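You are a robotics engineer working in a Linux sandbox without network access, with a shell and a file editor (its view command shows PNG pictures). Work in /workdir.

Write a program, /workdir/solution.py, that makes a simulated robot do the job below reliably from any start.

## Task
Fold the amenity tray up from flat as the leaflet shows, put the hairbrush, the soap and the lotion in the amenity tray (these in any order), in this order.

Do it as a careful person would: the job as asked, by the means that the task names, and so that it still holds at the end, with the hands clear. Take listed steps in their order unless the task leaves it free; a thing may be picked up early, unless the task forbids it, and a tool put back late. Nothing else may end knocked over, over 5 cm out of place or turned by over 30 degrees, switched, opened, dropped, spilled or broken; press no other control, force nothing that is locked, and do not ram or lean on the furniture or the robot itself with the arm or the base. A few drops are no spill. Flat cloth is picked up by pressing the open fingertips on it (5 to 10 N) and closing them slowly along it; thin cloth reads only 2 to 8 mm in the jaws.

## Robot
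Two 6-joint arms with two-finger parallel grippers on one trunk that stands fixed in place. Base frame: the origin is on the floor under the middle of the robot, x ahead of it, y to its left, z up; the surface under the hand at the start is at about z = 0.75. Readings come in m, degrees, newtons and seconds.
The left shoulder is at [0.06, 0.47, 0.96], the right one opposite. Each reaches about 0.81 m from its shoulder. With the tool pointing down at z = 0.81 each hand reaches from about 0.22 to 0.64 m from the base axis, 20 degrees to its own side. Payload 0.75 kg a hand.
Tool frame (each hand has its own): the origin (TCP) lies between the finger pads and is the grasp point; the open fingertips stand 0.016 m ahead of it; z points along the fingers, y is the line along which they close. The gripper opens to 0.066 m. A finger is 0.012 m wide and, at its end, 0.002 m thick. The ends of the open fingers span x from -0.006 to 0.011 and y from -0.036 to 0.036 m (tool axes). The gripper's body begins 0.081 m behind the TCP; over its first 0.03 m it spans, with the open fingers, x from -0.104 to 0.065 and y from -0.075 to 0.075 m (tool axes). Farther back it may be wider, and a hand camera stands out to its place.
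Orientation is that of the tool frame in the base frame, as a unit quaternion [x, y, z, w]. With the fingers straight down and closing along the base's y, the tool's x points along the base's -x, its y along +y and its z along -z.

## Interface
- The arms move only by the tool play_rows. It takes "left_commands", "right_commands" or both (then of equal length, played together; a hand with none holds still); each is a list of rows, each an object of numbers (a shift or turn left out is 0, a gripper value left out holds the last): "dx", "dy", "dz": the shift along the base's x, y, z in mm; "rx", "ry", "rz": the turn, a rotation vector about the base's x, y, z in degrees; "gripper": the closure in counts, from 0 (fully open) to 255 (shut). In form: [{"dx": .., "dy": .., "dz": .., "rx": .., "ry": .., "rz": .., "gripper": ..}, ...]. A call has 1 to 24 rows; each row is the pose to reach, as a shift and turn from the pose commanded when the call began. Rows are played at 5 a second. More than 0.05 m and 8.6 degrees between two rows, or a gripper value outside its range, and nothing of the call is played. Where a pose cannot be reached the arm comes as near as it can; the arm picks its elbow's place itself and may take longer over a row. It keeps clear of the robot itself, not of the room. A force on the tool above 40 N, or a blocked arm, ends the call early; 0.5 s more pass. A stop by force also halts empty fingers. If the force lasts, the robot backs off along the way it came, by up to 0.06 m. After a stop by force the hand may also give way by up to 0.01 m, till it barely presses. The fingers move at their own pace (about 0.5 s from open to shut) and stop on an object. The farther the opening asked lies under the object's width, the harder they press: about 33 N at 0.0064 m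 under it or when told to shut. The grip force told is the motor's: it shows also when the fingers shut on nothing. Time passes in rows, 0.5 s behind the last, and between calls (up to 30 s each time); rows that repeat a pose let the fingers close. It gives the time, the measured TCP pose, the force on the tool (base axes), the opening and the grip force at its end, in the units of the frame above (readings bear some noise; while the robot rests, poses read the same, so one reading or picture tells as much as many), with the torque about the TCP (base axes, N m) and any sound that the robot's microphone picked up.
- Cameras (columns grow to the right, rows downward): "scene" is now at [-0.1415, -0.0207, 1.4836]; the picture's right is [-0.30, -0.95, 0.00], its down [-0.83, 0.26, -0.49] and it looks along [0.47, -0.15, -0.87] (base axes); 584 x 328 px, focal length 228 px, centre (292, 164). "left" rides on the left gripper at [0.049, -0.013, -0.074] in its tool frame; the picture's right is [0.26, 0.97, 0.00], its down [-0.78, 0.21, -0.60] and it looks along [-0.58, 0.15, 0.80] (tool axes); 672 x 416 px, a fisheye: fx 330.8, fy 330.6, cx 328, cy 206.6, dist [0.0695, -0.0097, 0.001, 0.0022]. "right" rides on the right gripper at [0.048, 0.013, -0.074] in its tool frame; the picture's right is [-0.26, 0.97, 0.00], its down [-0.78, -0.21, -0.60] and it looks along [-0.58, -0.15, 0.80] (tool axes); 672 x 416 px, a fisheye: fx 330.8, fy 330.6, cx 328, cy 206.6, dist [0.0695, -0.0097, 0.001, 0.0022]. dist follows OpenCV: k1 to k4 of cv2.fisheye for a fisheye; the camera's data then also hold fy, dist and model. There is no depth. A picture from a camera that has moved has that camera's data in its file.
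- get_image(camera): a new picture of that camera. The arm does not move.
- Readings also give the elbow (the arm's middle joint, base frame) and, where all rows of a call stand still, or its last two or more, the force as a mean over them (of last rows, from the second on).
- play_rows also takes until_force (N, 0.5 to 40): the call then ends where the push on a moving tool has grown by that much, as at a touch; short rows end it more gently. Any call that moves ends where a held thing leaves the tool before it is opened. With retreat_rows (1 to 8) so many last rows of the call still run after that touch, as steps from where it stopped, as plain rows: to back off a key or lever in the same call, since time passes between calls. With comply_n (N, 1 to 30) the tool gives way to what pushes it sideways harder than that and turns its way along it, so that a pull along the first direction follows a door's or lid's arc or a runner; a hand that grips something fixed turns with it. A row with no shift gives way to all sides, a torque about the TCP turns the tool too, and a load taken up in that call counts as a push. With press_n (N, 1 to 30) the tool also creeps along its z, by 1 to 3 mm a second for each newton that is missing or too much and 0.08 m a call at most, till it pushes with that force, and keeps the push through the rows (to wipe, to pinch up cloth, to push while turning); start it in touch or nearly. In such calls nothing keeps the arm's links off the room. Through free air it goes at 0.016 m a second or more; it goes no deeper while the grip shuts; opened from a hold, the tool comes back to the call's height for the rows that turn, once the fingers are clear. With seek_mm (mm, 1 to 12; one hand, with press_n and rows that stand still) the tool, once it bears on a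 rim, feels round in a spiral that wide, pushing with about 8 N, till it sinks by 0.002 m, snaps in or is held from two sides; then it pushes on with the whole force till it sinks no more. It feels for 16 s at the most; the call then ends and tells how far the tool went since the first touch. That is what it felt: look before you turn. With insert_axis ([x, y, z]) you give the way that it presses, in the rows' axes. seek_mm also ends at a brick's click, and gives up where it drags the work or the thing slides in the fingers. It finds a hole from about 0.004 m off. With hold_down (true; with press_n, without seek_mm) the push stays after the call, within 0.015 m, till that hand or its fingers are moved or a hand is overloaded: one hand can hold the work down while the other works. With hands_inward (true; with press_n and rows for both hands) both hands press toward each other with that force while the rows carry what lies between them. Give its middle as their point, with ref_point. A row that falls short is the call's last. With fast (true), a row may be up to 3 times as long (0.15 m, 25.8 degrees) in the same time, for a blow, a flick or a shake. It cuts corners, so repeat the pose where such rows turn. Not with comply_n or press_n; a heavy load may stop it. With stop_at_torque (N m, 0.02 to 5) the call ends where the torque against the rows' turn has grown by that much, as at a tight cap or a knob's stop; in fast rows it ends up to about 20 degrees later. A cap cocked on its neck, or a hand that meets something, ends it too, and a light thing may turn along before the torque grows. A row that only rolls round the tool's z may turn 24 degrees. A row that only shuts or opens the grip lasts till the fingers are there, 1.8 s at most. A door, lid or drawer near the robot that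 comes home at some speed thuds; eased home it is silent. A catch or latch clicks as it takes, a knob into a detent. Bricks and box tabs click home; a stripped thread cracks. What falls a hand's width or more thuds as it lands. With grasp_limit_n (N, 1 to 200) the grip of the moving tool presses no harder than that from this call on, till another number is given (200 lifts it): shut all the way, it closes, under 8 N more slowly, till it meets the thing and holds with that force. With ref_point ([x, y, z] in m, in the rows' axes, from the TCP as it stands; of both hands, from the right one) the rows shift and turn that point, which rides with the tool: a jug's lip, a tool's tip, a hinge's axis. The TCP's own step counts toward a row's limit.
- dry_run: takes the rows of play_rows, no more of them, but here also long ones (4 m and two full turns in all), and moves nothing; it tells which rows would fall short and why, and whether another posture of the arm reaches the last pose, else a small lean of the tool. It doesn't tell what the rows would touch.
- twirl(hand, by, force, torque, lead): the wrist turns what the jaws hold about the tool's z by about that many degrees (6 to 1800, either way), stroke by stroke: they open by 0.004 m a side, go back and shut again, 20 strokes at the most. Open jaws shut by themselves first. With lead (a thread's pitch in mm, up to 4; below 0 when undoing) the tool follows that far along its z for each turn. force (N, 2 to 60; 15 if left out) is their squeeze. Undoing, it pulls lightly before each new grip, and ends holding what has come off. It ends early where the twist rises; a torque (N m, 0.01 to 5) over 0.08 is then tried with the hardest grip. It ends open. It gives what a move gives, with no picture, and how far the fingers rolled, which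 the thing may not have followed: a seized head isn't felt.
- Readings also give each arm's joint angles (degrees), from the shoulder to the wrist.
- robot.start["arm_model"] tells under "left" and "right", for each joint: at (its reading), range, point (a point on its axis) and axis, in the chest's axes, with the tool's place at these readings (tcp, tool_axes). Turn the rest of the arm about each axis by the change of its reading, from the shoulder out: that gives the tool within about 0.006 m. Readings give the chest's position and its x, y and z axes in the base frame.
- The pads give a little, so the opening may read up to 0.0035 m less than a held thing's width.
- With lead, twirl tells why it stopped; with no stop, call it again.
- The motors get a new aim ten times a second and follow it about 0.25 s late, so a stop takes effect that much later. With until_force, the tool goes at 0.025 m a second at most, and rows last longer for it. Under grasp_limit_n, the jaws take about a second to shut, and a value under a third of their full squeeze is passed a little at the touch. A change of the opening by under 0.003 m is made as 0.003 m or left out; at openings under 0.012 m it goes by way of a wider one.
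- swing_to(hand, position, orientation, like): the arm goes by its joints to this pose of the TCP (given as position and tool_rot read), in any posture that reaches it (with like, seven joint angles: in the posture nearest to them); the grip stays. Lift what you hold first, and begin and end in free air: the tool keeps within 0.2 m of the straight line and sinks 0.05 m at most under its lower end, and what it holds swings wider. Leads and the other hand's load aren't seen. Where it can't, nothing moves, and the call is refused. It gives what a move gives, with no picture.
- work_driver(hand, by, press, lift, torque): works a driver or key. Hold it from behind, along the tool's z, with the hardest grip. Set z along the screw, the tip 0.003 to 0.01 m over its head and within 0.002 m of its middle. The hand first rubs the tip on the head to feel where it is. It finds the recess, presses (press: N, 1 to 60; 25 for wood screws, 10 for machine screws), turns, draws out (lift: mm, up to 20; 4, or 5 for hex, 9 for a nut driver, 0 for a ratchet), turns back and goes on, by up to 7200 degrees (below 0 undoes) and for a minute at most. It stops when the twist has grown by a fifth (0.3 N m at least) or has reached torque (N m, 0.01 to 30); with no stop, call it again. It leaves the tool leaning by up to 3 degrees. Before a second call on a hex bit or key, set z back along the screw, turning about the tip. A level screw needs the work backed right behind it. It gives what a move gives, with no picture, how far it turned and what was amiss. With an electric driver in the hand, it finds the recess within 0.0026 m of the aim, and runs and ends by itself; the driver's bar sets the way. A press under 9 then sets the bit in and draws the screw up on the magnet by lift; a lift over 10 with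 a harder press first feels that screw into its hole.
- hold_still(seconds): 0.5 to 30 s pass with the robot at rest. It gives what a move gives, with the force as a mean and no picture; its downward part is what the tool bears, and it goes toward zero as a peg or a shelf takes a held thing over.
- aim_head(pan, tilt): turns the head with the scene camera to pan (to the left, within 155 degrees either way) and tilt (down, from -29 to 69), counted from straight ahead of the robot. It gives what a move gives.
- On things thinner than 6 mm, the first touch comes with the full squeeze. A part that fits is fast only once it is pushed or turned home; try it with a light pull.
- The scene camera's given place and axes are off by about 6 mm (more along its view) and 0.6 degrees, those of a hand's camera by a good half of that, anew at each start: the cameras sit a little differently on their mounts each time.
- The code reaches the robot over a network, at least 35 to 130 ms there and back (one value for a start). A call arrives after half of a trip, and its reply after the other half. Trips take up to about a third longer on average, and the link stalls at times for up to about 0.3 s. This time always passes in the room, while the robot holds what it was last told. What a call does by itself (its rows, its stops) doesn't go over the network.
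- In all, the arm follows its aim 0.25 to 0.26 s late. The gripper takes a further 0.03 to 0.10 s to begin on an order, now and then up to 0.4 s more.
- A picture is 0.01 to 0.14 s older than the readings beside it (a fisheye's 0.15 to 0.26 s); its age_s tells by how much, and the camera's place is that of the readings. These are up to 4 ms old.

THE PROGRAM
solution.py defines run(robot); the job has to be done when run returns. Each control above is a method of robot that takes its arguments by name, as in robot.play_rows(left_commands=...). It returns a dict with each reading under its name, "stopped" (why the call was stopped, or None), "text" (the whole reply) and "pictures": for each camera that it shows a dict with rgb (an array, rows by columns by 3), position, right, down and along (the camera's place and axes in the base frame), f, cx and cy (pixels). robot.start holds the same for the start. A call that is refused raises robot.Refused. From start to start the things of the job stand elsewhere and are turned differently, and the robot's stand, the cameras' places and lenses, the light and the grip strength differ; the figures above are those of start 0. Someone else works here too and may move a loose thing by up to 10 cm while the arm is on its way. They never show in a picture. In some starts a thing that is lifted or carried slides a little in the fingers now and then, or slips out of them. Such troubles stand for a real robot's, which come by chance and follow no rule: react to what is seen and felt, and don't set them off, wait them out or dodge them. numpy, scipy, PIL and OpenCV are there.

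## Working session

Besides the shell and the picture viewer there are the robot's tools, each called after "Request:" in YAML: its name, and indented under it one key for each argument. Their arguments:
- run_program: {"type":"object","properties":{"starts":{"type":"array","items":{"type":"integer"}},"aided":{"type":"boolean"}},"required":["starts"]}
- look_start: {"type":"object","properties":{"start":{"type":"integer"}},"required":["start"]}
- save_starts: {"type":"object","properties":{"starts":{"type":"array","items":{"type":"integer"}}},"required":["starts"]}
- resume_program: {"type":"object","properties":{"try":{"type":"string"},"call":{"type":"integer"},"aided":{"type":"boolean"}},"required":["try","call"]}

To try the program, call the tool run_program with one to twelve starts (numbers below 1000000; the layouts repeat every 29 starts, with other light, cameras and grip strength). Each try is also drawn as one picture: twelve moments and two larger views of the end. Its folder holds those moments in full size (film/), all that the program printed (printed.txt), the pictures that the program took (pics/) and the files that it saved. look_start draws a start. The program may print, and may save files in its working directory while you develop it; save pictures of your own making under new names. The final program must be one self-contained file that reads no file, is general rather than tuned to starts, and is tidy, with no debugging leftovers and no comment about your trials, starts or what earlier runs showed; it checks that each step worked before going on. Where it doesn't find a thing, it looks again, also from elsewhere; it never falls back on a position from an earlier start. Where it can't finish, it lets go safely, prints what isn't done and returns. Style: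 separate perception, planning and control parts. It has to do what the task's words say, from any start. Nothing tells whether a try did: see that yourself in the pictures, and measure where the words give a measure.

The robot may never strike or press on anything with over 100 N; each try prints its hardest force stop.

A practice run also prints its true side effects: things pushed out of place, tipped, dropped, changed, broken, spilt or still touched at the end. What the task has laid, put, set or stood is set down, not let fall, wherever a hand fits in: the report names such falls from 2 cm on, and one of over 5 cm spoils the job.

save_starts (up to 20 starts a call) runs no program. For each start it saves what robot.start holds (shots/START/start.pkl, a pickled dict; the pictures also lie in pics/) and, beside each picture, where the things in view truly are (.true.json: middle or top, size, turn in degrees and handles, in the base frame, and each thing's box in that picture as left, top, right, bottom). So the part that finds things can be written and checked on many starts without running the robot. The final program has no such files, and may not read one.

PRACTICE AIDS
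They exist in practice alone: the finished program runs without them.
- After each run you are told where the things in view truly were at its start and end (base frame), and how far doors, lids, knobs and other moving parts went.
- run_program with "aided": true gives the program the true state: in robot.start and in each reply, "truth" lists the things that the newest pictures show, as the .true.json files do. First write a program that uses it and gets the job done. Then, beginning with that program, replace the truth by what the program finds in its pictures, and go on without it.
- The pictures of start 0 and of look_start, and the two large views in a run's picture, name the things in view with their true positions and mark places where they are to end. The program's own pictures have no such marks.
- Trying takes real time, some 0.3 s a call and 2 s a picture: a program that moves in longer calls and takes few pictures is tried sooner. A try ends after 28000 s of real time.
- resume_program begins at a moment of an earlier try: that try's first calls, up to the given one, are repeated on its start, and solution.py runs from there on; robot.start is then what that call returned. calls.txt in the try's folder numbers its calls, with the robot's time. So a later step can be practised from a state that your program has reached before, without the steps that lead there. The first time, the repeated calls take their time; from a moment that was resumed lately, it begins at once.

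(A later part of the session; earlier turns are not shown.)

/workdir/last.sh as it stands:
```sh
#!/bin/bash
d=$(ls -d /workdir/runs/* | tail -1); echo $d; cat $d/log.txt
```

```bash
cd /workdir; ./last.sh | cut -c1-260
```

```text
/workdir/runs/056_start0
no fit 37 0.000 0.000 0.095
gauge [6.6 4.5 0.3]
head err [11.  -4.2  0. ] front 281.8
left [-0.8  0.2 -0.5  1.9 -0.6  4.7] [ 2.7  2.2 -2.9 -0.1  0.4  0.5]
right [-2.  -0.2 -0.8  6.6 -1.1  1.9] [-2.2  1.3  4.4  0.2 -0.1  0.1]
checkpoint 64
#70 sight 0.006 0.000 0.000 err [-1.1 -0.3] -0.0 T [476.6 238.5 44.6] W -0,-0 +(e -0,0 o 0,-0,nan) -(e 0,-0 o 0,-0,-0) |  W 0,0 +(e 0,0 o 0,0,0) -(e 0,0 o 0,0,0)
#73 confirm 0.000 err [-0.6  0.6] -0.2
#83 sight 0.000 err [-0.9  0. ] -0.2 T [443.4 255.9 44.3] W 0,0 +(e 0,0 o 0,0,nan) -(e 0,0 o 0,0,-0) |  W 0,0 +(e 0,0 o 0,0,0) -(e 0,0 o 0,0,0)
#86 confirm 0.000 err [-1.4  0.1] -0.3
  #87 tip [-0.  78.  10.5] err [-0.   0.7  0.7] F [-0.4 -1.   1.3] w 65.9 G 0.0  W 0,0 +(e 0,nan o 0,0,0) -(e 0,nan o 0,0,-0)
  #88 tip [ 0.  78.3  2.5] err [0.  0.9 0.6] F [0.4 0.7 4.2] w 65.9 G 0.0  W 0,0 +(e 0,nan o 0,0,0) -(e 0,nan o 0,0,-0)
  #89 tip [ 0.1 76.8  2.5] err [0.1 0.9 0.6] F [-0.8  3.9 17.6] w 62.2 G 0.1  W 0,0 +(e 0,nan o 0,0,0) -(e 0,nan o 0,-0,-0)
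  #90 tip [ 0.  76.7  2.9] err [0.  0.8 0.5] F [-2.6  7.1 23.4] w 62.0 G 0.1  W 0,0 +(e 0,nan o 0,0,0) -(e 0,nan o 0,-0,-0)
  #91 tip [ 0.3 76.1  3.1] err [0.3 0.8 0.6] F [-1.   7.2 26. ] w 60.9 G 9.5  W 0,0 +(e 0,nan o 0,0,0) -(e 0,nan o 0,-0,-0)
  #92 tip [ 0.7 63.2 22.3] err [ 0.7 -1.6 -0.6] F [-2.3  7.  22.1] w 49.8 G 0.1  W 15,0 +(e 0,0 o 0,0,0) -(e 0,nan o 0,-0,nan)
  #93 tip [-0.9 77.8  6.2] err [-0.9 -0.8  0.2] F [ 1.1 -2.  -2.2] w 65.7 G 0.0  W 15,0 +(e 0,nan o 0,-0,-0) -(e 0,nan o 0,-0,-0)
  #94 tip [ 0.1 78.8 77.3] err [ 0.1  0.2 -0.7] F [-0.3 -0.2 -2.3] w 65.7 G 0.1  W 15,0 +(e 0,0 o 0,-0,-0) -(e 0,nan o 0,-0,-0)
#94 stroke at [ 0. 59.] from 0.0 to 58.8
#100 sight 0.000 err [-0.8 -0.6] -0.0 T [444.3 254.3 43.7] W 15,0 +(e 0,0 o 0,-0,nan) -(e 0,0 o 0,-0,-0) |  W 18,-2 +(e 0,0 o 0,0,0) -(e 0,0 o 0,0,0)
#103 confirm 0.000 err [-1.3 -1. ] 0.6
  #104 tip [ -0.3 -78.2  10.6] err [-0.3 -0.9  0.8] F [-1.1 -0.4  0.3] w 65.7 G 0.0  W 15,0 +(e nan,0 o 0,-0,-0) -(e nan,0 o 0,-0,-0)
  #105 tip [ -0.5 -77.7   2.6] err [-0.5 -0.3  0.8] F [ 0.6 -1.3  3.3] w 65.7 G 0.1  W 15,0 +(e nan,0 o 0,-0,-0) -(e nan,0 o 0,-0,-0)
  #106 tip [ -0.5 -77.4   2.6] err [-0.5 -1.5  0.7] F [ 0.8 -4.4  8.8] w 65.4 G 0.1  W 15,0 +(e nan,0 o 0,-0,-0) -(e nan,0 o 0,-0,-0)
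  #107 tip [ -0.2 -76.9   3.5] err [-0.2 -1.   1. ] F [ 1.4 -7.7 13. ] w 65.1 G 0.1  W 15,0 +(e nan,0 o 0,-0,-0) -(e nan,0 o 0,-0,-0)
  #108 tip [ -0.3 -75.    3.4] err [-0.3  0.4  1. ] F [ 1.  -3.8 14.5] w 60.6 G 9.2  W 15,0 +(e nan,0 o 0,-0,-0) -(e nan,0 o 0,-0,-0)
  #109 tip [ -1.4 -62.9  22.5] err [-1.4  2.2 -0.4] F [-2.6  6.8 24.4] w 51.1 G 0.0  W 15,0 +(e 0,0 o 0,-0,nan) -(e 0,0 o 0,-0,nan)
  #110 tip [  0.6 -78.1   7.4] err [0.6 0.8 1.4] F [-0.8  3.6  1.2] w 65.9 G 0.1  W 15,1 +(e -0,0 o 0,-0,-0) -(e nan,0 o 0,-0,nan)
  #111 tip [  1.  -79.8  76. ] err [ 1.  -0.9 -2. ] F [ 0.8 -0.6 -0.9] w 65.9 G 0.1  W 15,1 +(e -0,0 o 0,-0,-0) -(e nan,0 o 0,-0,-0)
#111 stroke at [  0. -59.] from -1.6 to 56.9
#117 sight 0.000 err [-0.5 -0.3] 0.1 T [444.2 253.6 43.6] W 15,1 +(e -0,0 o 0,-0,nan) -(e -0,0 o 0,-0,-0) |  W 17,-0 +(e 0,0 o 0,0,0) -(e 0,0 o 0,0,0)
#120 confirm 0.000 err [-0.3 -0.9] 0.4
  #121 tip [ -0.2 -78.1  10.8] err [-0.2 -0.7  1. ] F [ 0.6 -0.7  1.1] w 65.9 G 0.1  W 15,1 +(e nan,0 o 0,-0,-0) -(e nan,0 o 0,-0,-0)
  #122 tip [ -0.3 -77.5   2.8] err [-0.3 -0.2  0.9] F [ 0.3 -0.7  0.7] w 65.9 G 0.0  W 15,1 +(e nan,0 o 0,-0,-0) -(e nan,0 o 0,-0,-0)
  #123 tip [ -0.1 -75.7   2.7] err [-0.1  0.2  0.8] F [ 0.7 -4.7 10. ] w 62.9 G 0.0  W 15,1 +(e nan,0 o 0,-0,-0) -(e nan,0 o 0,-0,-0)
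  #124 tip [ -0.  -75.7   3.3] err [-0.   0.2  0.8] F [ 1.9 -5.3 14.4] w 62.9 G 0.1  W 15,1 +(e nan,0 o 0,-0,-0) -(e nan,0 o 0,-0,-0)
  #125 tip [ -0.  -74.9   3.3] err [-0.   0.5  0.8] F [ 0.7 -4.4 14.2] w 61.0 G 9.3  W 15,2 +(e -0,0 o 0,-0,-0) -(e nan,0 o 0,-0,nan)
  #126 tip [ -0.5 -62.6  22.2] err [-0.5  2.1 -0.6] F [-0.4  5.2 23.4] w 50.5 G 0.1  W 15,0 +(e -0,0 o 0,-0,nan) -(e -0,0 o 0,-0,nan)
  #127 tip [  0.1 -77.5   5.4] err [ 0.1  1.  -0.6] F [-0.9  4.2  0.3] w 65.7 G 0.1  W 15,1 +(e -0,0 o 0,-0,-0) -(e nan,0 o 0,-0,nan)
  #128 tip [  0.4 -78.2  75.4] err [ 0.4  0.3 -2.6] F [ 0.7  0.  -2.3] w 65.7 G 0.1  W 15,1 +(e -0,0 o 0,-0,-0) -(e nan,0 o 0,-0,-0)
#128 stroke at [  0. -59.] from -0.2 to 58.8
#134 sight 0.000 err [-0.  -0.5] 0.0 T [444.2 250.7 44.7] W 15,1 +(e -0,0 o 0,-0,nan) -(e -0,0 o 0,-0,-0) |  W 17,-1 +(e 0,0 o 0,0,0) -(e 0,0 o 0,0,0)
#137 confirm 0.000 err [-0.3 -1. ] 0.5
  #138 tip [  1.  -76.9  10.1] err [1.  0.4 0.3] F [ 1.  -0.4  0. ] w 65.7 G 0.1  W 15,1 +(e -0,0 o 0,-0,-0) -(e nan,0 o 0,-0,nan)
  #139 tip [  0.8 -75.9   2.5] err [0.8 1.4 0.6] F [0.3 0.6 3.6] w 65.7 G 0.5  W 15,1 +(e -0,0 o 0,-0,-0) -(e nan,0 o 0,-0,nan)
  #140 tip [  0.9 -74.7   2.2] err [0.9 1.2 0.3] F [ 1.5 -1.7 11.7] w 63.0 G 0.9  W 15,1 +(e -0,0 o 0,-0,-0) -(e nan,0 o 0,-0,nan)
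  #141 tip [  1.3 -74.7   3. ] err [1.3 1.2 0.6] F [ 1.8 -3.8 13.8] w 62.9 G 0.0  W 15,1 +(e -0,0 o 0,-0,-0) -(e nan,0 o 0,-0,nan)
  #142 tip [  1.3 -74.5   3.2] err [1.3 0.9 0.7] F [ 2.  -4.8 16. ] w 62.4 G 8.4  W 15,2 +(e -0,0 o 0,-0,-0) -(e nan,0 o 0,-0,nan)
  #143 tip [  0.8 -61.8  23.7] err [0.8 1.8 0.5] F [-1.2  6.2 24.2] w 53.8 G 0.1  W 15,0 +(e -0,0 o 0,-0,-0) -(e nan,0 o 0,-0,nan)
  #144 tip [  1.7 -74.8   5.9] err [ 1.7  2.3 -0.1] F [-0.3  4.8  1.3] w 65.9 G 0.1  W 15,1 +(e -0,0 o 0,-0,-0) -(e nan,0 o 0,-0,nan)
  #145 tip [  2.4 -77.8  76.8] err [ 2.4 -0.7 -1.2] F [ 0.6 -0.  -2.1] w 65.9 G 0.0  W 15,1 +(e -0,0 o 0,-0,-0) -(e nan,0 o 0,-0,-0)
#145 stroke at [  0. -59.] from -1.0 to 59.2
#151 sight 0.000 err [-0.9 -0.5] -0.0 T [442.8 249.0 45.7] W 15,1 +(e -0,0 o 0,-0,nan) -(e -0,0 o 0,-0,-0) |  W 18,-1 +(e 0,0 o 0,0,0) -(e 0,0 o 0,0,0)
#154 confirm 0.000 err [ 0.3 -1.4] 0.8
  #155 tip [ -0.7 -77.3  10. ] err [-0.7  0.1  0.2] F [-0.3 -1.7  0.8] w 65.9 G 0.0  W 15,1 +(e -0,0 o 0,-0,-0) -(e nan,0 o 0,-0,nan)
  #156 tip [ -0.  -76.9   2.4] err [-0.   0.4  0.6] F [ 1.  -0.7  5. ] w 65.9 G 0.0  W 15,1 +(e -0,0 o 0,-0,-0) -(e nan,0 o 0,-0,nan)
  #157 tip [  0.  -75.4   2.6] err [0.  0.5 0.7] F [ 1.3 -6.   9.8] w 62.7 G 0.0  W 15,1 +(e -0,0 o 0,-0,-0) -(e nan,0 o 0,-0,nan)
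  #158 tip [  0.1 -75.1   3.2] err [0.1 0.8 0.8] F [ 1.  -5.1 14.7] w 62.7 G 0.1  W 15,1 +(e -0,0 o 0,-0,-0) -(e nan,0 o 0,-0,nan)
  #159 tip [  0.1 -74.6   3.4] err [0.1 0.8 0.9] F [ 0.6 -5.2 15.3] w 61.2 G 9.5  W 15,1 +(e -0,0 o 0,-0,-0) -(e nan,0 o 0,-0,nan)
  #160 tip [ -2.2 -61.2  23.3] err [-2.2  3.4  0.3] F [-1.8  8.3 25.5] w 52.9 G 0.1  W 15,1 +(e -0,0 o 0,-0,-0) -(e nan,0 o 0,-0,nan)
  #161 tip [  1.1 -76.2   5.4] err [ 1.1  2.2 -0.6] F [-1.3  5.1  0.3] w 65.9 G 0.0  W 15,1 +(e -0,1 o 1,-0,-0) -(e nan,0 o 0,0,nan)
  #162 tip [  1.1 -77.4  76.9] err [ 1.1  0.9 -1.1] F [ 0.9  0.1 -1.9] w 65.9 G 0.0  W 15,1 +(e -0,1 o 1,-0,-0) -(e nan,0 o 0,0,0)
#162 stroke at [  0. -59.] from -1.0 to 58.1
#168 sight 0.000 err [-0.3 -0. ] -0.1 T [440.0 248.7 46.4] W 15,1 +(e -0,1 o 1,-0,nan) -(e -0,0 o 0,0,0) |  W 16,0 +(e 0,0 o 0,0,0) -(e 0,0 o 0,0,0)
#171 confirm 0.000 err [1.  0.4] 0.2
  #172 tip [ -2.4 -76.4   9.6] err [-2.4  0.9 -0.2] F [-1.1 -0.6  1.5] w 65.9 G 0.0  W 15,1 +(e nan,1 o 1,-0,-0) -(e nan,0 o 0,0,0)
  #173 tip [ -2.1 -76.1   2.5] err [-2.1  1.3  0.6] F [-0.2  0.8  5.5] w 65.9 G 0.1  W 15,1 +(e nan,1 o 1,-0,-0) -(e nan,0 o 0,0,0)
  #174 tip [ -2.2 -74.8   2.6] err [-2.2  1.   0.7] F [ 0.6 -4.7 11.6] w 64.0 G 3.4  W 15,2 +(e nan,1 o 1,-0,-0) -(e nan,0 o 0,0,0)
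  #175 tip [ -2.2 -74.7   3.2] err [-2.2  1.1  0.7] F [ 0.3 -5.1 15.1] w 63.8 G 3.1  W 15,3 +(e nan,1 o 1,-0,-0) -(e nan,0 o 0,0,0)
  #176 tip [ -1.8 -74.9   3.3] err [-1.8  0.4  0.8] F [ 0.3 -3.6 15.2] w 63.7 G 9.0  W 15,3 +(e nan,1 o 1,-0,-0) -(e nan,0 o 0,0,0)
  #177 tip [ -2.7 -61.1  23.6] err [-2.7  1.3  0.2] F [-0.2  2.6 22.3] w 53.8 G 0.1  W 15,6 +(e -0,1 o 0,-0,nan) -(e -0,0 o 0,0,nan)
  #178 tip [  2.  -75.3   5.7] err [ 2.   0.6 -0.3] F [-0.   6.2  1.3] w 65.9 G 0.0  W 15,6 +(e -0,1 o 1,-0,-0) -(e nan,0 o 0,0,nan)
  #179 tip [  0.3 -77.3  76.7] err [ 0.3 -1.5 -1.3] F [ 0.6  0.1 -2.4] w 65.9 G 0.1  W 15,6 +(e -0,1 o 1,-0,-0) -(e nan,0 o 0,0,0)
#179 stroke at [  0. -59.] from 0.3 to 61.7
#185 sight 0.000 err [-0.  -0.4] -0.0 T [438.8 249.1 47.6] W 15,6 +(e -0,1 o 1,-0,nan) -(e -0,0 o 0,0,0) |  W 17,4 +(e 0,0 o 0,0,0) -(e 0,0 o 0,0,0)
#188 confirm 0.000 err [ 1.  -0.9] 0.5
  #189 tip [ -0.3 -77.6  11.1] err [-0.3 -0.2  1.3] F [0.2 0.3 0.7] w 65.9 G 0.0  W 15,6 +(e -0,1 o 1,-0,-0) -(e nan,0 o 0,0,nan)
  #190 tip [ -0.  -77.9   2.6] err [-0.  -0.6  0.8] F [ 0.7 -0.8  5.5] w 65.9 G 0.0  W 15,6 +(e -0,1 o 1,-0,-0) -(e nan,0 o 0,0,nan)
  #191 tip [  0.2 -76.3   2.8] err [ 0.2 -0.7  0.9] F [ 0.9 -5.9 10.4] w 62.7 G 0.0  W 15,6 +(e -0,1 o 1,-0,-0) -(e nan,0 o 0,0,nan)
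  #192 tip [  0.3 -76.3   3.4] err [ 0.3 -0.6  0.9] F [ 1.8 -5.3 14.7] w 62.7 G 0.1  W 15,6 +(e -0,1 o 1,-0,-0) -(e nan,0 o 0,0,nan)
  #193 tip [  0.1 -75.2   3.1] err [ 0.1 -0.1  0.6] F [ 0.4 -3.7 15.5] w 60.5 G 8.6  W 15,6 +(e -0,1 o 1,-0,-0) -(e nan,0 o 0,0,nan)
  #194 tip [  0.1 -63.6  22.8] err [0.1 1.1 0.5] F [ 0.2  5.2 24.5] w 50.8 G 0.0  W 15,15 +(e -0,1 o 1,-0,-0) -(e nan,0 o 0,0,nan)
  #195 tip [  2.1 -76.9   6. ] err [2.1 2.1 0. ] F [-0.7  4.6  0.4] w 65.9 G 0.1  W 15,15 +(e -0,1 o 1,-0,-0) -(e nan,0 o 0,-0,nan)
  #196 tip [  1.6 -78.1  77. ] err [ 1.6  0.9 -1. ] F [-0.5  0.8 -2. ] w 65.9 G 0.0  W 15,15 +(e -0,1 o 1,-0,-0) -(e nan,0 o 0,-0,0)
#196 stroke at [  0. -59.] from 3.5 to 62.1
#202 sight 0.000 err [-0.  0.] 0.0 T [433.7 247.5 49.0] W 15,15 +(e -0,1 o 1,-0,nan) -(e -0,0 o 0,-0,0) |  W 19,14 +(e 0,0 o 0,0,0) -(e 0,0 o 0,0,0)
#205 confirm 0.000 err [ 0.3 -1.7] 1.0
  #206 tip [ 28.6 -76.5  11. ] err [-1.4 -0.1  1.2] F [-0.6 -1.2  0.5] w 65.9 G 0.0  W 15,15 +(e -0,1 o 1,-0,-0) -(e nan,0 o 0,-0,nan)
  #207 tip [ 28.7 -76.1   2.6] err [-1.3  0.2  0.8] F [0.2 0.4 1.8] w 65.9 G 0.1  W 15,15 +(e -0,1 o 1,-0,-0) -(e nan,0 o 0,-0,nan)
  #208 tip [ 29.  -74.1   2.7] err [-1.  -0.   0.8] F [ 0.3 -4.4 12.1] w 60.9 G 0.2  W 15,15 +(e -0,1 o 1,-0,-0) -(e nan,0 o 0,-0,nan)
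  #209 tip [ 28.2 -60.   21.1] err [-1.8  0.8  0.1] F [-0.2  2.2 21.9] w 45.8 G 0.4  W 15,66 +(e -0,1 o 0,-0,-0) -(e nan,0 o 0,-0,nan)
  #210 tip [ 32.5 -74.8   6.1] err [2.5 1.6 0.1] F [-0.4  4.4  0.6] w 65.7 G 0.1  W 14,32 +(e -1,1 o 0,-0,-0) -(e nan,0 o 0,-0,nan)
  #211 tip [ 30.2 -75.1  78.2] err [0.2 1.3 0.2] F [-0.3 -0.3 -2.1] w 65.7 G 0.1  W 14,32 +(e -1,1 o 0,-0,-0) -(e nan,0 o 0,-0,nan)
#211 stroke at [ 30. -59.] from 13.7 to 76.9
#217 sight 0.000 err [-0.2  0.5] -0.1 T [423.8 256.0 50.4] W 14,32 +(e -1,1 o 0,-0,nan) -(e -1,0 o 0,-0,-0) |  W 10,30 +(e 0,0 o 0,0,0) -(e 0,0 o 0,0,0)
#220 confirm 0.000 err [-0.9 -0.3] -0.1
  #221 tip [-1.4 79.2 10. ] err [-1.4  2.3  0.2] F [ 0.1 -1.1  0.2] w 65.7 G 0.0  W 14,32 +(e -1,nan o 0,-0,-0) -(e -1,nan o 0,-0,-0)
  #222 tip [-1.3 79.5  2.5] err [-1.3  2.7  0.6] F [0.1 4.6 9.6] w 65.0 G 0.1  W 14,32 +(e -1,nan o 0,-0,-0) -(e -1,nan o 0,-0,-0)
  #223 tip [-1.2 77.6  2.4] err [-1.2  2.8  0.4] F [-0.7  7.2 21.2] w 61.5 G 0.1  W 14,32 +(e -1,nan o 0,-0,-0) -(e -1,nan o 0,-0,-0)
  #224 tip [-0.9 63.5 22.2] err [-0.9  1.6  0.5] F [-1.5 10.9 25.5] w 48.7 G 3.3  W 74,32 +(e -1,1 o 0,-0,nan) -(e -1,0 o 0,-0,nan)
  #225 tip [-2.2 77.2  6.1] err [-2.2  0.3  0.1] F [ 0.4 -3.3 -1.9] w 65.9 G 0.0  W 35,31 +(e -1,nan o 0,-0,-0) -(e -1,nan o 0,-0,-0)
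  #226 tip [-2.4 77.6 76.7] err [-2.4  0.7 -1.4] F [-0.3  0.9 -2.4] w 65.9 G 0.1  W 35,31 +(e -1,1 o 0,-0,-0) -(e -1,nan o 0,-0,-0)
#226 stroke at [ 0. 59.] from 10.5 to 72.9
#232 sight 0.000 err [-0.6  0.6] -0.0 T [427.0 253.5 49.9] W 35,31 +(e -1,1 o 0,-0,nan) -(e -1,0 o 0,-0,-0) |  W 40,30 +(e 0,0 o 0,0,0) -(e 0,0 o 0,0,0)
#235 confirm 0.000 err [0.1 0.6] 0.2
  #236 tip [ 30.9 -72.6  12.6] err [ 0.9 -0.7  1.6] F [ 0.2 -0.5  0.8] w 65.9 G 0.0  W 35,31 +(e -1,1 o 0,-0,-0) -(e nan,0 o 0,-0,nan)
  #237 tip [ 31.2 -72.3   3.9] err [ 1.2 -0.5  0.9] F [ 0.6 -0.9  3.9] w 65.9 G 0.1  W 35,31 +(e -1,1 o 0,-0,-0) -(e nan,0 o 0,-0,nan)
  #238 tip [ 31.1 -69.9   3.5] err [ 1.1 -0.8  0.5] F [ 0.5 -4.4 10. ] w 60.6 G 0.0  W 35,31 +(e -1,1 o 0,-0,-0) -(e nan,0 o 0,-0,nan)
  #240 tip [ 28.4 -52.5  21.7] err [-1.6 -7.8 13.4] F [-3.6  3.8 37.6] w 30.5 G 27.7  W 35,80 +(e -1,1 o 0,-0,-0) -(e nan,0 o 0,-0,nan)
  #241 stops so far: 1, the hardest at 48 N | stopped (left hand): the force on the tool passed its limit at 48 N (the readings are from after the stop); the commanded pose is now the measured one
  #242 stops so far: 1, the hardest at 48 N
  #242 tip [  31.2 -104.7   50.2] err [  1.2 -32.9  44.2] F [-0.4  4.7  0.3] w 65.9 G 0.0  W 35,46 +(e -1,0 o 0,-0,-0) -(e nan,0 o 0,-0,nan)
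  #243 stops so far: 1, the hardest at 48 N
  #243 tip [  31.4 -108.1  120.2] err [  1.4 -36.4  42.2] F [ 0.4 -0.  -1.6] w 65.9 G 0.0  W 35,46 +(e -1,0 o 0,-0,-0) -(e -1,0 o 0,-0,nan)
#243 stroke at [ 30. -59.] from 29.7 to 128.2
  #244 stops so far: 1, the hardest at 48 N
  #245 stops so far: 1, the hardest at 48 N
  #247 stops so far: 1, the hardest at 48 N
  #248 stops so far: 1, the hardest at 48 N
#249 sight 0.000 err [-1.   0.7] -0.0 T [433.6 248.3 49.9] W 35,46 +(e -1,0 o 0,-0,nan) -(e -1,0 o 0,-0,0) |  W 40,49 +(e 0,-2 o 0,0,0) -(e 0,2 o 0,0,0)
  #250 stops so far: 1, the hardest at 48 N
  #251 stops so far: 1, the hardest at 48 N
#252 confirm 0.000 err [-1.8  0.8] -0.0
  #253 stops so far: 1, the hardest at 48 N
  #253 tip [ 1.3 35.2 57.2] err [  1.3 -32.   46.3] F [-0.1 -0.8  1. ] w 65.9 G 0.1  W 35,46 +(e -1,0 o 0,-0,-0) -(e -1,0 o 0,-0,nan)
  #254 stops so far: 1, the hardest at 48 N
  #254 tip [ 1.1 34.2 48. ] err [  1.1 -33.   45. ] F [ 0.8 -0.1  0.9] w 65.9 G 0.1  W 35,46 +(e -1,0 o 0,-0,-0) -(e -1,0 o 0,-0,nan)
  #255 stops so far: 1, the hardest at 48 N
  #255 tip [-0.3 39.  37.5] err [ -0.3 -25.2  34.5] F [-0.2  3.5  1.4] w 60.1 G 0.1  W 35,46 +(e -1,0 o 0,-0,-0) -(e -1,0 o 0,-0,nan)
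  #256 stops so far: 1, the hardest at 48 N
  #257 stops so far: 1, the hardest at 48 N
  #257 tip [-0.7  8.1 31.1] err [ -0.7 -32.8  21.9] F [-0.6  4.9  0.7] w 11.3 G 0.1  W 35,46 +(e -1,0 o 0,-0,nan) -(e -1,0 o 0,-0,nan)
  #258 stops so far: 1, the hardest at 48 N
  #259 stops so far: 1, the hardest at 48 N
  #259 tip [ 0.  32.2 51.1] err [  0.  -35.   45.1] F [ 0.4 -3.4 -1.3] w 65.9 G 0.1  W 35,46 +(e -1,0 o 0,-0,-0) -(e -1,0 o 0,-0,nan)
  #260 stops so far: 1, the hardest at 48 N
  #260 tip [ -1.1  33.  120.7] err [ -1.1 -34.2  42.7] F [-0.1 -0.3 -2.6] w 65.9 G 0.2  W 35,46 +(e -1,0 o 0,-0,-0) -(e -1,0 o 0,-0,nan)
#260 stroke at [ 0. 59.] from 39.9 to 132.9
  #261 stops so far: 1, the hardest at 48 N
  #262 stops so far: 1, the hardest at 48 N
  #264 stops so far: 1, the hardest at 48 N
  #265 stops so far: 1, the hardest at 48 N
#266 sight 0.000 err [-0.6  0.8] -0.2 T [433.6 248.3 49.9] W 35,46 +(e -1,0 o 0,-0,nan) -(e -1,0 o 0,-0,0) |  W 41,49 +(e -0,-2 o 0,0,0) -(e 0,2 o 0,0,0)
  #267 stops so far: 1, the hardest at 48 N
  #268 stops so far: 1, the hardest at 48 N
#269 confirm 0.000 err [-1.6  0.8] -0.1
  #270 stops so far: 1, the hardest at 48 N
  #270 tip [ 0.3 32.2 56.9] err [  0.3 -34.4  45.9] F [ 0.8 -0.2  2.3] w 65.9 G 0.0  W 35,46 +(e -1,0 o 0,-0,-0) -(e -1,0 o 0,-0,nan)
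  #271 stops so far: 1, the hardest at 48 N
  #271 tip [ 0.4 33.2 47.6] err [  0.4 -33.4  44.6] F [ 0.4 -0.   1.4] w 65.9 G 0.0  W 35,46 +(e -1,0 o 0,-0,-0) -(e -1,0 o 0,-0,nan)
  #272 stops so far: 1, the hardest at 48 N
  #272 tip [-1.1 38.4 37. ] err [ -1.1 -25.2  34. ] F [-0.1  4.2  1.1] w 60.1 G 0.1  W 35,46 +(e -1,0 o 0,-0,-0) -(e -1,0 o 0,-0,nan)
  #273 stops so far: 1, the hardest at 48 N
  #274 stops so far: 1, the hardest at 48 N
  #274 tip [-1.2  7.4 31.9] err [ -1.2 -33.1  22.6] F [0.3 5.1 0.1] w 11.1 G 0.1  W 35,46 +(e -1,0 o 0,-0,nan) -(e -1,0 o 0,-0,nan)
  #275 stops so far: 1, the hardest at 48 N
  #276 stops so far: 1, the hardest at 48 N
  #276 tip [-1.2 32.4 50.1] err [ -1.2 -34.2  44.1] F [-0.6 -3.3 -0.8] w 65.9 G 0.1  W 35,46 +(e -1,0 o 0,-0,-0) -(e -1,0 o 0,-0,nan)
  #277 stops so far: 1, the hardest at 48 N
  #277 tip [ -2.   30.7 119.7] err [ -2.  -35.9  41.7] F [-0.8  1.  -2.2] w 65.9 G 0.1  W 35,46 +(e -1,0 o 0,-0,-0) -(e -1,0 o 0,-0,nan)
#277 stroke at [ 0. 59.] from 41.1 to 133.5
  #278 stops so far: 1, the hardest at 48 N
  #279 stops so far: 1, the hardest at 48 N
  #281 stops so far: 1, the hardest at 48 N
  #282 stops so far: 1, the hardest at 48 N
#283 sight 0.000 err [-0.9  0.5] -0.0 T [433.6 248.3 49.9] W 35,46 +(e -1,0 o 0,-0,nan) -(e -1,0 o 0,-0,0) |  W 40,49 +(e -0,-2 o 0,0,0) -(e -1,2 o 0,0,0)
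  #284 stops so far: 1, the hardest at 48 N
  #285 stops so far: 1, the hardest at 48 N
#286 confirm 0.000 err [-1.3  0.7] -0.1
  #287 stops so far: 1, the hardest at 48 N
  #287 tip [ 1.4 34.  56.7] err [  1.4 -33.2  45.7] F [ 0.5 -0.9  1. ] w 65.9 G 0.1  W 35,46 +(e -1,0 o 0,-0,-0) -(e -1,0 o 0,-0,nan)
  #288 stops so far: 1, the hardest at 48 N
  #288 tip [ 1.7 33.4 48.6] err [  1.7 -33.8  45.6] F [-0.1 -1.6  1.5] w 65.9 G 0.0  W 35,46 +(e -1,0 o 0,-0,-0) -(e -1,0 o 0,-0,nan)
  #289 stops so far: 1, the hardest at 48 N
  #289 tip [-0.8 39.4 38.1] err [ -0.8 -24.8  35. ] F [-0.2  2.4  1.1] w 60.1 G 0.1  W 35,46 +(e -1,0 o 0,-0,-0) -(e -1,0 o 0,-0,nan)
  #290 stops so far: 1, the hardest at 48 N
  #291 stops so far: 1, the hardest at 48 N
  #291 tip [-1.4  7.2 32.1] err [ -1.4 -33.8  22.9] F [-0.9  6.6  1.7] w 11.1 G 0.0  W 35,46 +(e -1,0 o 0,-0,nan) -(e -1,0 o 0,-0,nan)
  #292 stops so far: 1, the hardest at 48 N
  #293 stops so far: 1, the hardest at 48 N
  #293 tip [-1.5 32.  50.7] err [ -1.5 -35.2  44.8] F [-0.6 -4.1 -1.1] w 65.5 G 0.1  W 35,46 +(e -1,0 o 0,-0,-0) -(e -1,0 o 0,-0,nan)
  #294 stops so far: 1, the hardest at 48 N
  #294 tip [ -2.6  31.1 120.4] err [ -2.6 -36.2  42.4] F [-1.3  0.6 -1.8] w 65.5 G 0.1  W 35,46 +(e -1,0 o 0,-0,-0) -(e -1,0 o 0,-0,nan)
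#294 stroke at [ 0. 59.] from 39.9 to 132.9
  #295 stops so far: 1, the hardest at 48 N
  #296 stops so far: 1, the hardest at 48 N
  #298 stops so far: 1, the hardest at 48 N
  #299 stops so far: 1, the hardest at 48 N
#300 sight 0.000 err [-0.9  0.5] -0.0 T [433.6 248.3 49.9] W 35,46 +(e -1,0 o 0,-0,nan) -(e -1,0 o 0,-0,0) |  W 41,49 +(e -0,-2 o 0,0,0) -(e -1,2 o 0,0,0)
  #301 stops so far: 1, the hardest at 48 N
  #302 stops so far: 1, the hardest at 48 N
#303 confirm 0.000 err [-0.9  0.9] -0.1
  #304 stops so far: 1, the hardest at 48 N
  #304 tip [-0.9 32.1 56.2] err [ -0.9 -34.7  45.2] F [ 0.5 -1.3  1.5] w 65.5 G 0.1  W 35,46 +(e -1,0 o 0,-0,-0) -(e -1,0 o 0,-0,nan)
  #305 stops so far: 1, the hardest at 48 N
  #305 tip [-0.3 33.2 49.3] err [ -0.3 -33.7  46.4] F [ 0.  -0.6  1.3] w 65.5 G 0.0  W 35,46 +(e -1,0 o 0,-0,-0) -(e -1,0 o 0,-0,nan)
  #306 stops so far: 1, the hardest at 48 N
  #306 tip [-1.4 39.1 38.2] err [ -1.4 -24.7  35.2] F [-0.5  3.   1. ] w 60.5 G 0.0  W 35,46 +(e -1,0 o 0,-0,-0) -(e -1,0 o 0,-0,nan)
  #307 stops so far: 1, the hardest at 48 N
  #308 stops so far: 1, the hardest at 48 N
  #308 tip [-1.3  7.4 33.1] err [ -1.3 -33.3  23.9] F [-0.4  3.4  0.4] w 11.6 G 0.0  W 35,46 +(e -1,0 o 0,-0,nan) -(e -1,0 o 0,-0,nan)
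  #309 stops so far: 1, the hardest at 48 N
  #310 stops so far: 1, the hardest at 48 N
  #310 tip [ 0.  32.3 51.4] err [ -0.  -34.6  45.4] F [ 0.4 -3.9 -1.5] w 65.7 G 0.0  W 35,46 +(e -1,0 o 0,-0,-0) -(e -1,0 o 0,-0,nan)
  #311 stops so far: 1, the hardest at 48 N
  #311 tip [ -1.3  32.5 120.4] err [ -1.3 -34.4  42.4] F [-0.7  0.2 -2.7] w 65.7 G 0.0  W 35,46 +(e -1,0 o 0,-0,-0) -(e -1,0 o 0,-0,nan)
#311 stroke at [ 0. 59.] from 40.6 to 133.2
  #312 stops so far: 1, the hardest at 48 N
  #313 stops so far: 1, the hardest at 48 N
  #315 stops so far: 1, the hardest at 48 N
  #316 stops so far: 1, the hardest at 48 N
#317 sight 0.000 err [-0.9  1.2] -0.0 T [433.6 248.3 49.9] W 35,46 +(e -1,0 o 0,-0,nan) -(e -1,0 o 0,-0,0) |  W 41,49 +(e -0,-2 o 0,0,0) -(e 0,2 o 0,0,0)
  #318 stops so far: 1, the hardest at 48 N
  #319 stops so far: 1, the hardest at 48 N
#320 confirm 0.000 err [-1.4  0.4] -0.2
  #321 stops so far: 1, the hardest at 48 N
  #321 tip [ 0.7 31.  55.6] err [  0.7 -35.8  44.6] F [ 0.3 -1.2  0.9] w 65.7 G 0.0  W 35,46 +(e -1,0 o 0,-0,-0) -(e -1,0 o 0,-0,nan)
  #322 stops so far: 1, the hardest at 48 N
  #322 tip [ 0.6 32.2 48.6] err [  0.6 -34.7  45.6] F [ 1.  -0.5  1.6] w 65.7 G 0.1  W 35,46 +(e -1,0 o 0,-0,-0) -(e -1,0 o 0,-0,nan)
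  #323 stops so far: 1, the hardest at 48 N
  #323 tip [-1.5 38.8 37.3] err [ -1.5 -25.   34.2] F [-0.8  2.9  0.3] w 59.6 G 0.1  W 35,46 +(e -1,0 o 0,-0,-0) -(e -1,0 o 0,-0,nan)
  #324 stops so far: 1, the hardest at 48 N
  #325 stops so far: 1, the hardest at 48 N
  #325 tip [-0.4  6.5 32.9] err [ -0.4 -34.2  23.7] F [1.2 2.2 0.2] w 11.6 G 0.0  W 35,46 +(e -1,0 o 0,-0,nan) -(e -1,0 o 0,-0,nan)
  #326 stops so far: 1, the hardest at 48 N
  #327 stops so far: 1, the hardest at 48 N
  #327 tip [-1.1 32.5 52.1] err [ -1.1 -34.4  46.1] F [ 0.7 -2.8 -1.3] w 65.5 G 0.1  W 35,46 +(e -1,0 o 0,-0,-0) -(e -1,0 o 0,-0,nan)
  #328 stops so far: 1, the hardest at 48 N
  #328 tip [ -2.5  34.1 122.3] err [ -2.5 -32.8  44.3] F [-0.1  0.  -0.9] w 65.5 G 0.0  W 35,46 +(e -1,0 o 0,-0,-0) -(e -1,0 o 0,-0,nan)
#328 stroke at [ 0. 59.] from 40.6 to 133.2
  #329 stops so far: 1, the hardest at 48 N
  #330 stops so far: 1, the hardest at 48 N
  #332 stops so far: 1, the hardest at 48 N
  #333 stops so far: 1, the hardest at 48 N
#334 sight 0.000 err [-1.   0.9] -0.1 T [433.6 248.3 49.9] W 35,46 +(e -1,0 o 0,-0,nan) -(e -1,0 o 0,-0,0) |  W 40,49 +(e 0,-2 o 0,0,0) -(e 1,2 o 0,0,0)
  #335 stops so far: 1, the hardest at 48 N
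  #336 stops so far: 1, the hardest at 48 N
#337 confirm 0.000 err [-1.2  0.2] 0.0
  #338 stops so far: 1, the hardest at 48 N
  #338 tip [ 1.4 33.5 56. ] err [  1.4 -33.6  45. ] F [0.4 0.3 1.3] w 65.5 G 0.1  W 35,46 +(e -1,0 o 0,-0,-0) -(e -1,0 o 0,-0,nan)
  #339 stops so far: 1, the hardest at 48 N
  #339 tip [ 1.4 33.3 47. ] err [  1.4 -33.8  44. ] F [-0.2 -0.6  1.2] w 65.5 G 0.1  W 35,46 +(e -1,0 o 0,-0,-0) -(e -1,0 o 0,-0,nan)
  #340 stops so far: 1, the hardest at 48 N
  #340 tip [-1.1 39.9 37.6] err [ -1.1 -24.2  34.6] F [0.5 3.7 0.8] w 60.5 G 0.0  W 35,46 +(e -1,0 o 0,-0,-0) -(e -1,0 o 0,-0,nan)
  #341 stops so far: 1, the hardest at 48 N
  #342 stops so far: 1, the hardest at 48 N
  #342 tip [-1.1  6.9 32. ] err [ -1.1 -34.   22.8] F [0.5 3.2 1.9] w 11.5 G 0.1  W 35,46 +(e -1,0 o 0,-0,nan) -(e -1,0 o 0,-0,nan)
  #343 stops so far: 1, the hardest at 48 N
  #344 stops so far: 1, the hardest at 48 N
  #344 tip [-2.  32.5 52.8] err [ -2.  -34.7  46.8] F [-0.2 -3.2 -2.6] w 65.9 G 0.1  W 35,46 +(e -1,0 o 0,-0,-0) -(e -1,0 o 0,-0,nan)
  #345 stops so far: 1, the hardest at 48 N
  #345 tip [ -2.   31.3 120.6] err [ -2.  -35.9  42.6] F [-0.   0.5 -1.8] w 65.9 G 0.0  W 35,46 +(e -1,0 o 0,-0,-0) -(e -1,0 o 0,-0,nan)
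#345 stroke at [ 0. 59.] from 40.1 to 132.9
  #346 stops so far: 1, the hardest at 48 N
  #347 stops so far: 1, the hardest at 48 N
  #349 stops so far: 1, the hardest at 48 N
  #350 stops so far: 1, the hardest at 48 N
#351 sight 0.000 err [-1.  1.] -0.1 T [433.6 248.3 49.9] W 35,46 +(e -1,0 o 0,-0,nan) -(e -1,0 o 0,-0,0) |  W 42,49 +(e -1,-2 o 0,0,0) -(e -0,2 o 0,0,0)
  #352 stops so far: 1, the hardest at 48 N
  #353 stops so far: 1, the hardest at 48 N
#354 confirm 0.000 err [-1.9  0.7] -0.2
  #355 stops so far: 1, the hardest at 48 N
  #355 tip [-1.1 33.5 56.6] err [ -1.1 -32.6  45.6] F [ 0.8 -0.8  1.8] w 65.9 G 0.0  W 35,46 +(e -1,0 o 0,-0,-0) -(e -1,0 o 0,-0,nan)
  #356 stops so far: 1, the hardest at 48 N
  #356 tip [-1.2 32.9 47.8] err [ -1.2 -33.2  44.9] F [-0.7 -0.7  1.9] w 65.9 G 0.0  W 35,46 +(e -1,0 o 0,-0,-0) -(e -1,0 o 0,-0,nan)
  #357 stops so far: 1, the hardest at 48 N
  #357 tip [-2.4 37.3 38.4] err [ -2.4 -25.8  35.4] F [-0.7  3.   1. ] w 60.1 G 0.0  W 35,46 +(e -1,0 o 0,-0,nan) -(e -1,0 o 0,-0,0)
  #358 stops so far: 1, the hardest at 48 N
  #359 stops so far: 1, the hardest at 48 N
  #359 tip [-0.8  6.4 31.6] err [ -0.8 -33.7  22.3] F [-0.5  5.6  1.3] w 11.8 G 0.1  W 35,46 +(e -1,0 o 0,-0,nan) -(e -1,0 o 0,-0,nan)
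  #360 stops so far: 1, the hardest at 48 N
  #361 stops so far: 1, the hardest at 48 N
  #361 tip [-1.4 32.5 50.1] err [ -1.4 -33.7  44.1] F [ 0.3 -4.2 -1.9] w 65.8 G 0.0  W 35,46 +(e -1,0 o 0,-0,-0) -(e -1,0 o 0,-0,nan)
  #362 stops so far: 1, the hardest at 48 N
  #362 tip [ -2.2  31.7 121.6] err [ -2.2 -34.5  43.6] F [-0.7  0.3 -2.4] w 65.8 G 0.1  W 35,46 +(e -1,0 o 0,-0,-0) -(e -1,0 o 0,-0,nan)
#362 stroke at [ 0. 59.] from 41.9 to 133.9
  #363 stops so far: 1, the hardest at 48 N
  #364 stops so far: 1, the hardest at 48 N
  #366 stops so far: 1, the hardest at 48 N
  #367 stops so far: 1, the hardest at 48 N
#368 sight 0.000 err [-1.1  0.9] -0.1 T [433.6 248.3 49.9] W 35,46 +(e -1,0 o 0,-0,nan) -(e -1,0 o 0,-0,0) |  W 40,49 +(e 0,-2 o 0,0,0) -(e 1,2 o 0,0,0)
  #369 stops so far: 1, the hardest at 48 N
  #370 stops so far: 1, the hardest at 48 N
#371 confirm 0.000 err [-2.1  0.4] 0.0
  #372 stops so far: 1, the hardest at 48 N
  #372 tip [ 0.9 31.8 57.1] err [  0.9 -35.4  46.1] F [ 0.1 -0.4  0.2] w 65.8 G 0.1  W 35,46 +(e -1,0 o 0,-0,-0) -(e -1,0 o 0,-0,nan)
  #373 stops so far: 1, the hardest at 48 N
  #373 tip [ 0.5 33.1 49.2] err [  0.5 -34.1  46.3] F [-0.6 -0.5  0.9] w 65.8 G 0.1  W 35,46 +(e -1,0 o 0,-0,-0) -(e -1,0 o 0,-0,nan)
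  #374 stops so far: 1, the hardest at 48 N
  #374 tip [-1.6 39.2 38.6] err [ -1.6 -25.   35.5] F [-0.4  2.9  1.4] w 59.8 G 0.1  W 35,46 +(e -1,0 o 0,-0,-0) -(e -1,0 o 0,-0,nan)
  #375 stops so far: 1, the hardest at 48 N
  #376 stops so far: 1, the hardest at 48 N
  #376 tip [-1.3  7.  32.1] err [ -1.3 -34.   22.9] F [-0.7  5.5  1.3] w 11.1 G 0.0  W 35,46 +(e -1,0 o 0,-0,nan) -(e -1,0 o 0,-0,nan)
  #377 stops so far: 1, the hardest at 48 N
  #378 stops so far: 1, the hardest at 48 N
  #378 tip [-1.9 31.3 50.2] err [ -1.9 -36.   44.2] F [-0.5 -3.9 -1.5] w 65.9 G 0.0  W 35,46 +(e -1,0 o 0,-0,-0) -(e -1,0 o 0,-0,nan)
  #379 stops so far: 1, the hardest at 48 N
  #379 tip [ -2.4  30.5 120.8] err [ -2.4 -36.8  42.8] F [ 0.2  0.4 -2.2] w 65.9 G 0.0  W 35,46 +(e -1,0 o 0,-0,nan) -(e -1,0 o 0,-0,0)
#379 stroke at [ 0. 59.] from 39.9 to 132.8
  #380 stops so far: 1, the hardest at 48 N
  #381 stops so far: 1, the hardest at 48 N
  #383 stops so far: 1, the hardest at 48 N
  #384 stops so far: 1, the hardest at 48 N
#385 sight 0.000 err [-1.1  0.7] 0.0 T [433.6 248.3 49.9] W 35,46 +(e -1,0 o 0,-0,nan) -(e -1,0 o 0,-0,0) |  W 40,49 +(e 0,-2 o 0,0,0) -(e 0,2 o 0,0,0)
  #386 stops so far: 1, the hardest at 48 N
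  #387 stops so far: 1, the hardest at 48 N
#388 confirm 0.000 err [-1.9  0.3] -0.1
  #389 stops so far: 1, the hardest at 48 N
  #389 tip [ 0.7 32.7 56.4] err [  0.7 -34.7  45.4] F [1.  0.2 0.5] w 65.9 G 0.0  W 35,46 +(e -1,0 o 0,-0,-0) -(e -1,0 o 0,-0,nan)
  #390 stops so far: 1, the hardest at 48 N
  #390 tip [ 0.7 33.6 49.2] err [  0.7 -33.7  46.3] F [1.1 0.4 1. ] w 65.9 G 0.1  W 35,46 +(e -1,0 o 0,-0,-0) -(e -1,0 o 0,-0,nan)
  #391 stops so far: 1, the hardest at 48 N
  #391 tip [-0.8 39.4 37.1] err [ -0.8 -25.   34.1] F [-0.4  2.3  2.1] w 60.1 G 0.0  W 35,46 +(e -1,0 o 0,-0,-0) -(e -1,0 o 0,-0,nan)
  #392 stops so far: 1, the hardest at 48 N
  #393 stops so far: 1, the hardest at 48 N
  #393 tip [-0.8  7.4 33.1] err [ -0.8 -33.7  23.9] F [-0.7  6.3  0.6] w 11.2 G 0.0  W 35,46 +(e -1,0 o 0,-0,nan) -(e -1,0 o 0,-0,nan)
  #394 stops so far: 1, the hardest at 48 N
  #395 stops so far: 1, the hardest at 48 N
  #395 tip [-2.1 32.7 51.8] err [ -2.1 -34.7  45.8] F [-0.8 -3.7 -2. ] w 65.9 G 0.0  W 35,46 +(e -1,0 o 0,-0,-0) -(e -1,0 o 0,-0,nan)
  #396 stops so far: 1, the hardest at 48 N
  #396 tip [ -2.   31.5 121.4] err [ -2.  -35.9  43.4] F [-1.1  0.5 -2.4] w 65.9 G 0.0  W 35,46 +(e -1,0 o 0,-0,-0) -(e -1,0 o 0,-0,nan)
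#396 stroke at [ 0. 59.] from 39.6 to 132.7
  #397 stops so far: 1, the hardest at 48 N
  #398 stops so far: 1, the hardest at 48 N
  #400 stops so far: 1, the hardest at 48 N
  #401 stops so far: 1, the hardest at 48 N
#402 sight 0.000 err [-0.6  1. ] -0.1 T [433.6 248.3 49.9] W 35,46 +(e -1,0 o 0,-0,nan) -(e -1,0 o 0,-0,0) |  W 41,49 +(e -0,-2 o 0,0,0) -(e 1,2 o 0,0,0)
Traceback (most recent call last):
  File "solution.py", line 1767, in run
    try: experiment(spy)
         ~~~~~~~~~~^^^^^
  File "solution.py", line 1813, in experiment
    fo=Folder(rig,lk);lk.sight_tray();fo.raise_walls();checkpoint(rig,lk=lk)
                                      ~~~~~~~~~~~~~~^^
  File "solution.py", line 1693, in raise_walls
    raise Setback("the long walls do not stay up")
<run_path>.Setback: the long walls do not stay up

calls 402 real 847.5
```

```bash
cd /workdir; ls runs/056_start0 | head -20; sed -n '238,244p' runs/056_start0/calls.txt | cut -c1-330; du -sh runs/056_start0 runs; df -h /workdir | tail -1
```

```text
calls.txt
cp64.pkl
film
film.png
log.txt
pics
printed.txt
solution.py
views.pkl
238 498.4 s play_rows
239 503.8 s play_rows
240 505.3 s play_rows
241 512.1 s hold_still
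242 516.0 s play_rows
243 517.4 s play_rows
244 522.6 s play_rows
61M	runs/056_start0
340M	runs
/dev/vda        252G  2.0G   80G   3% /
```

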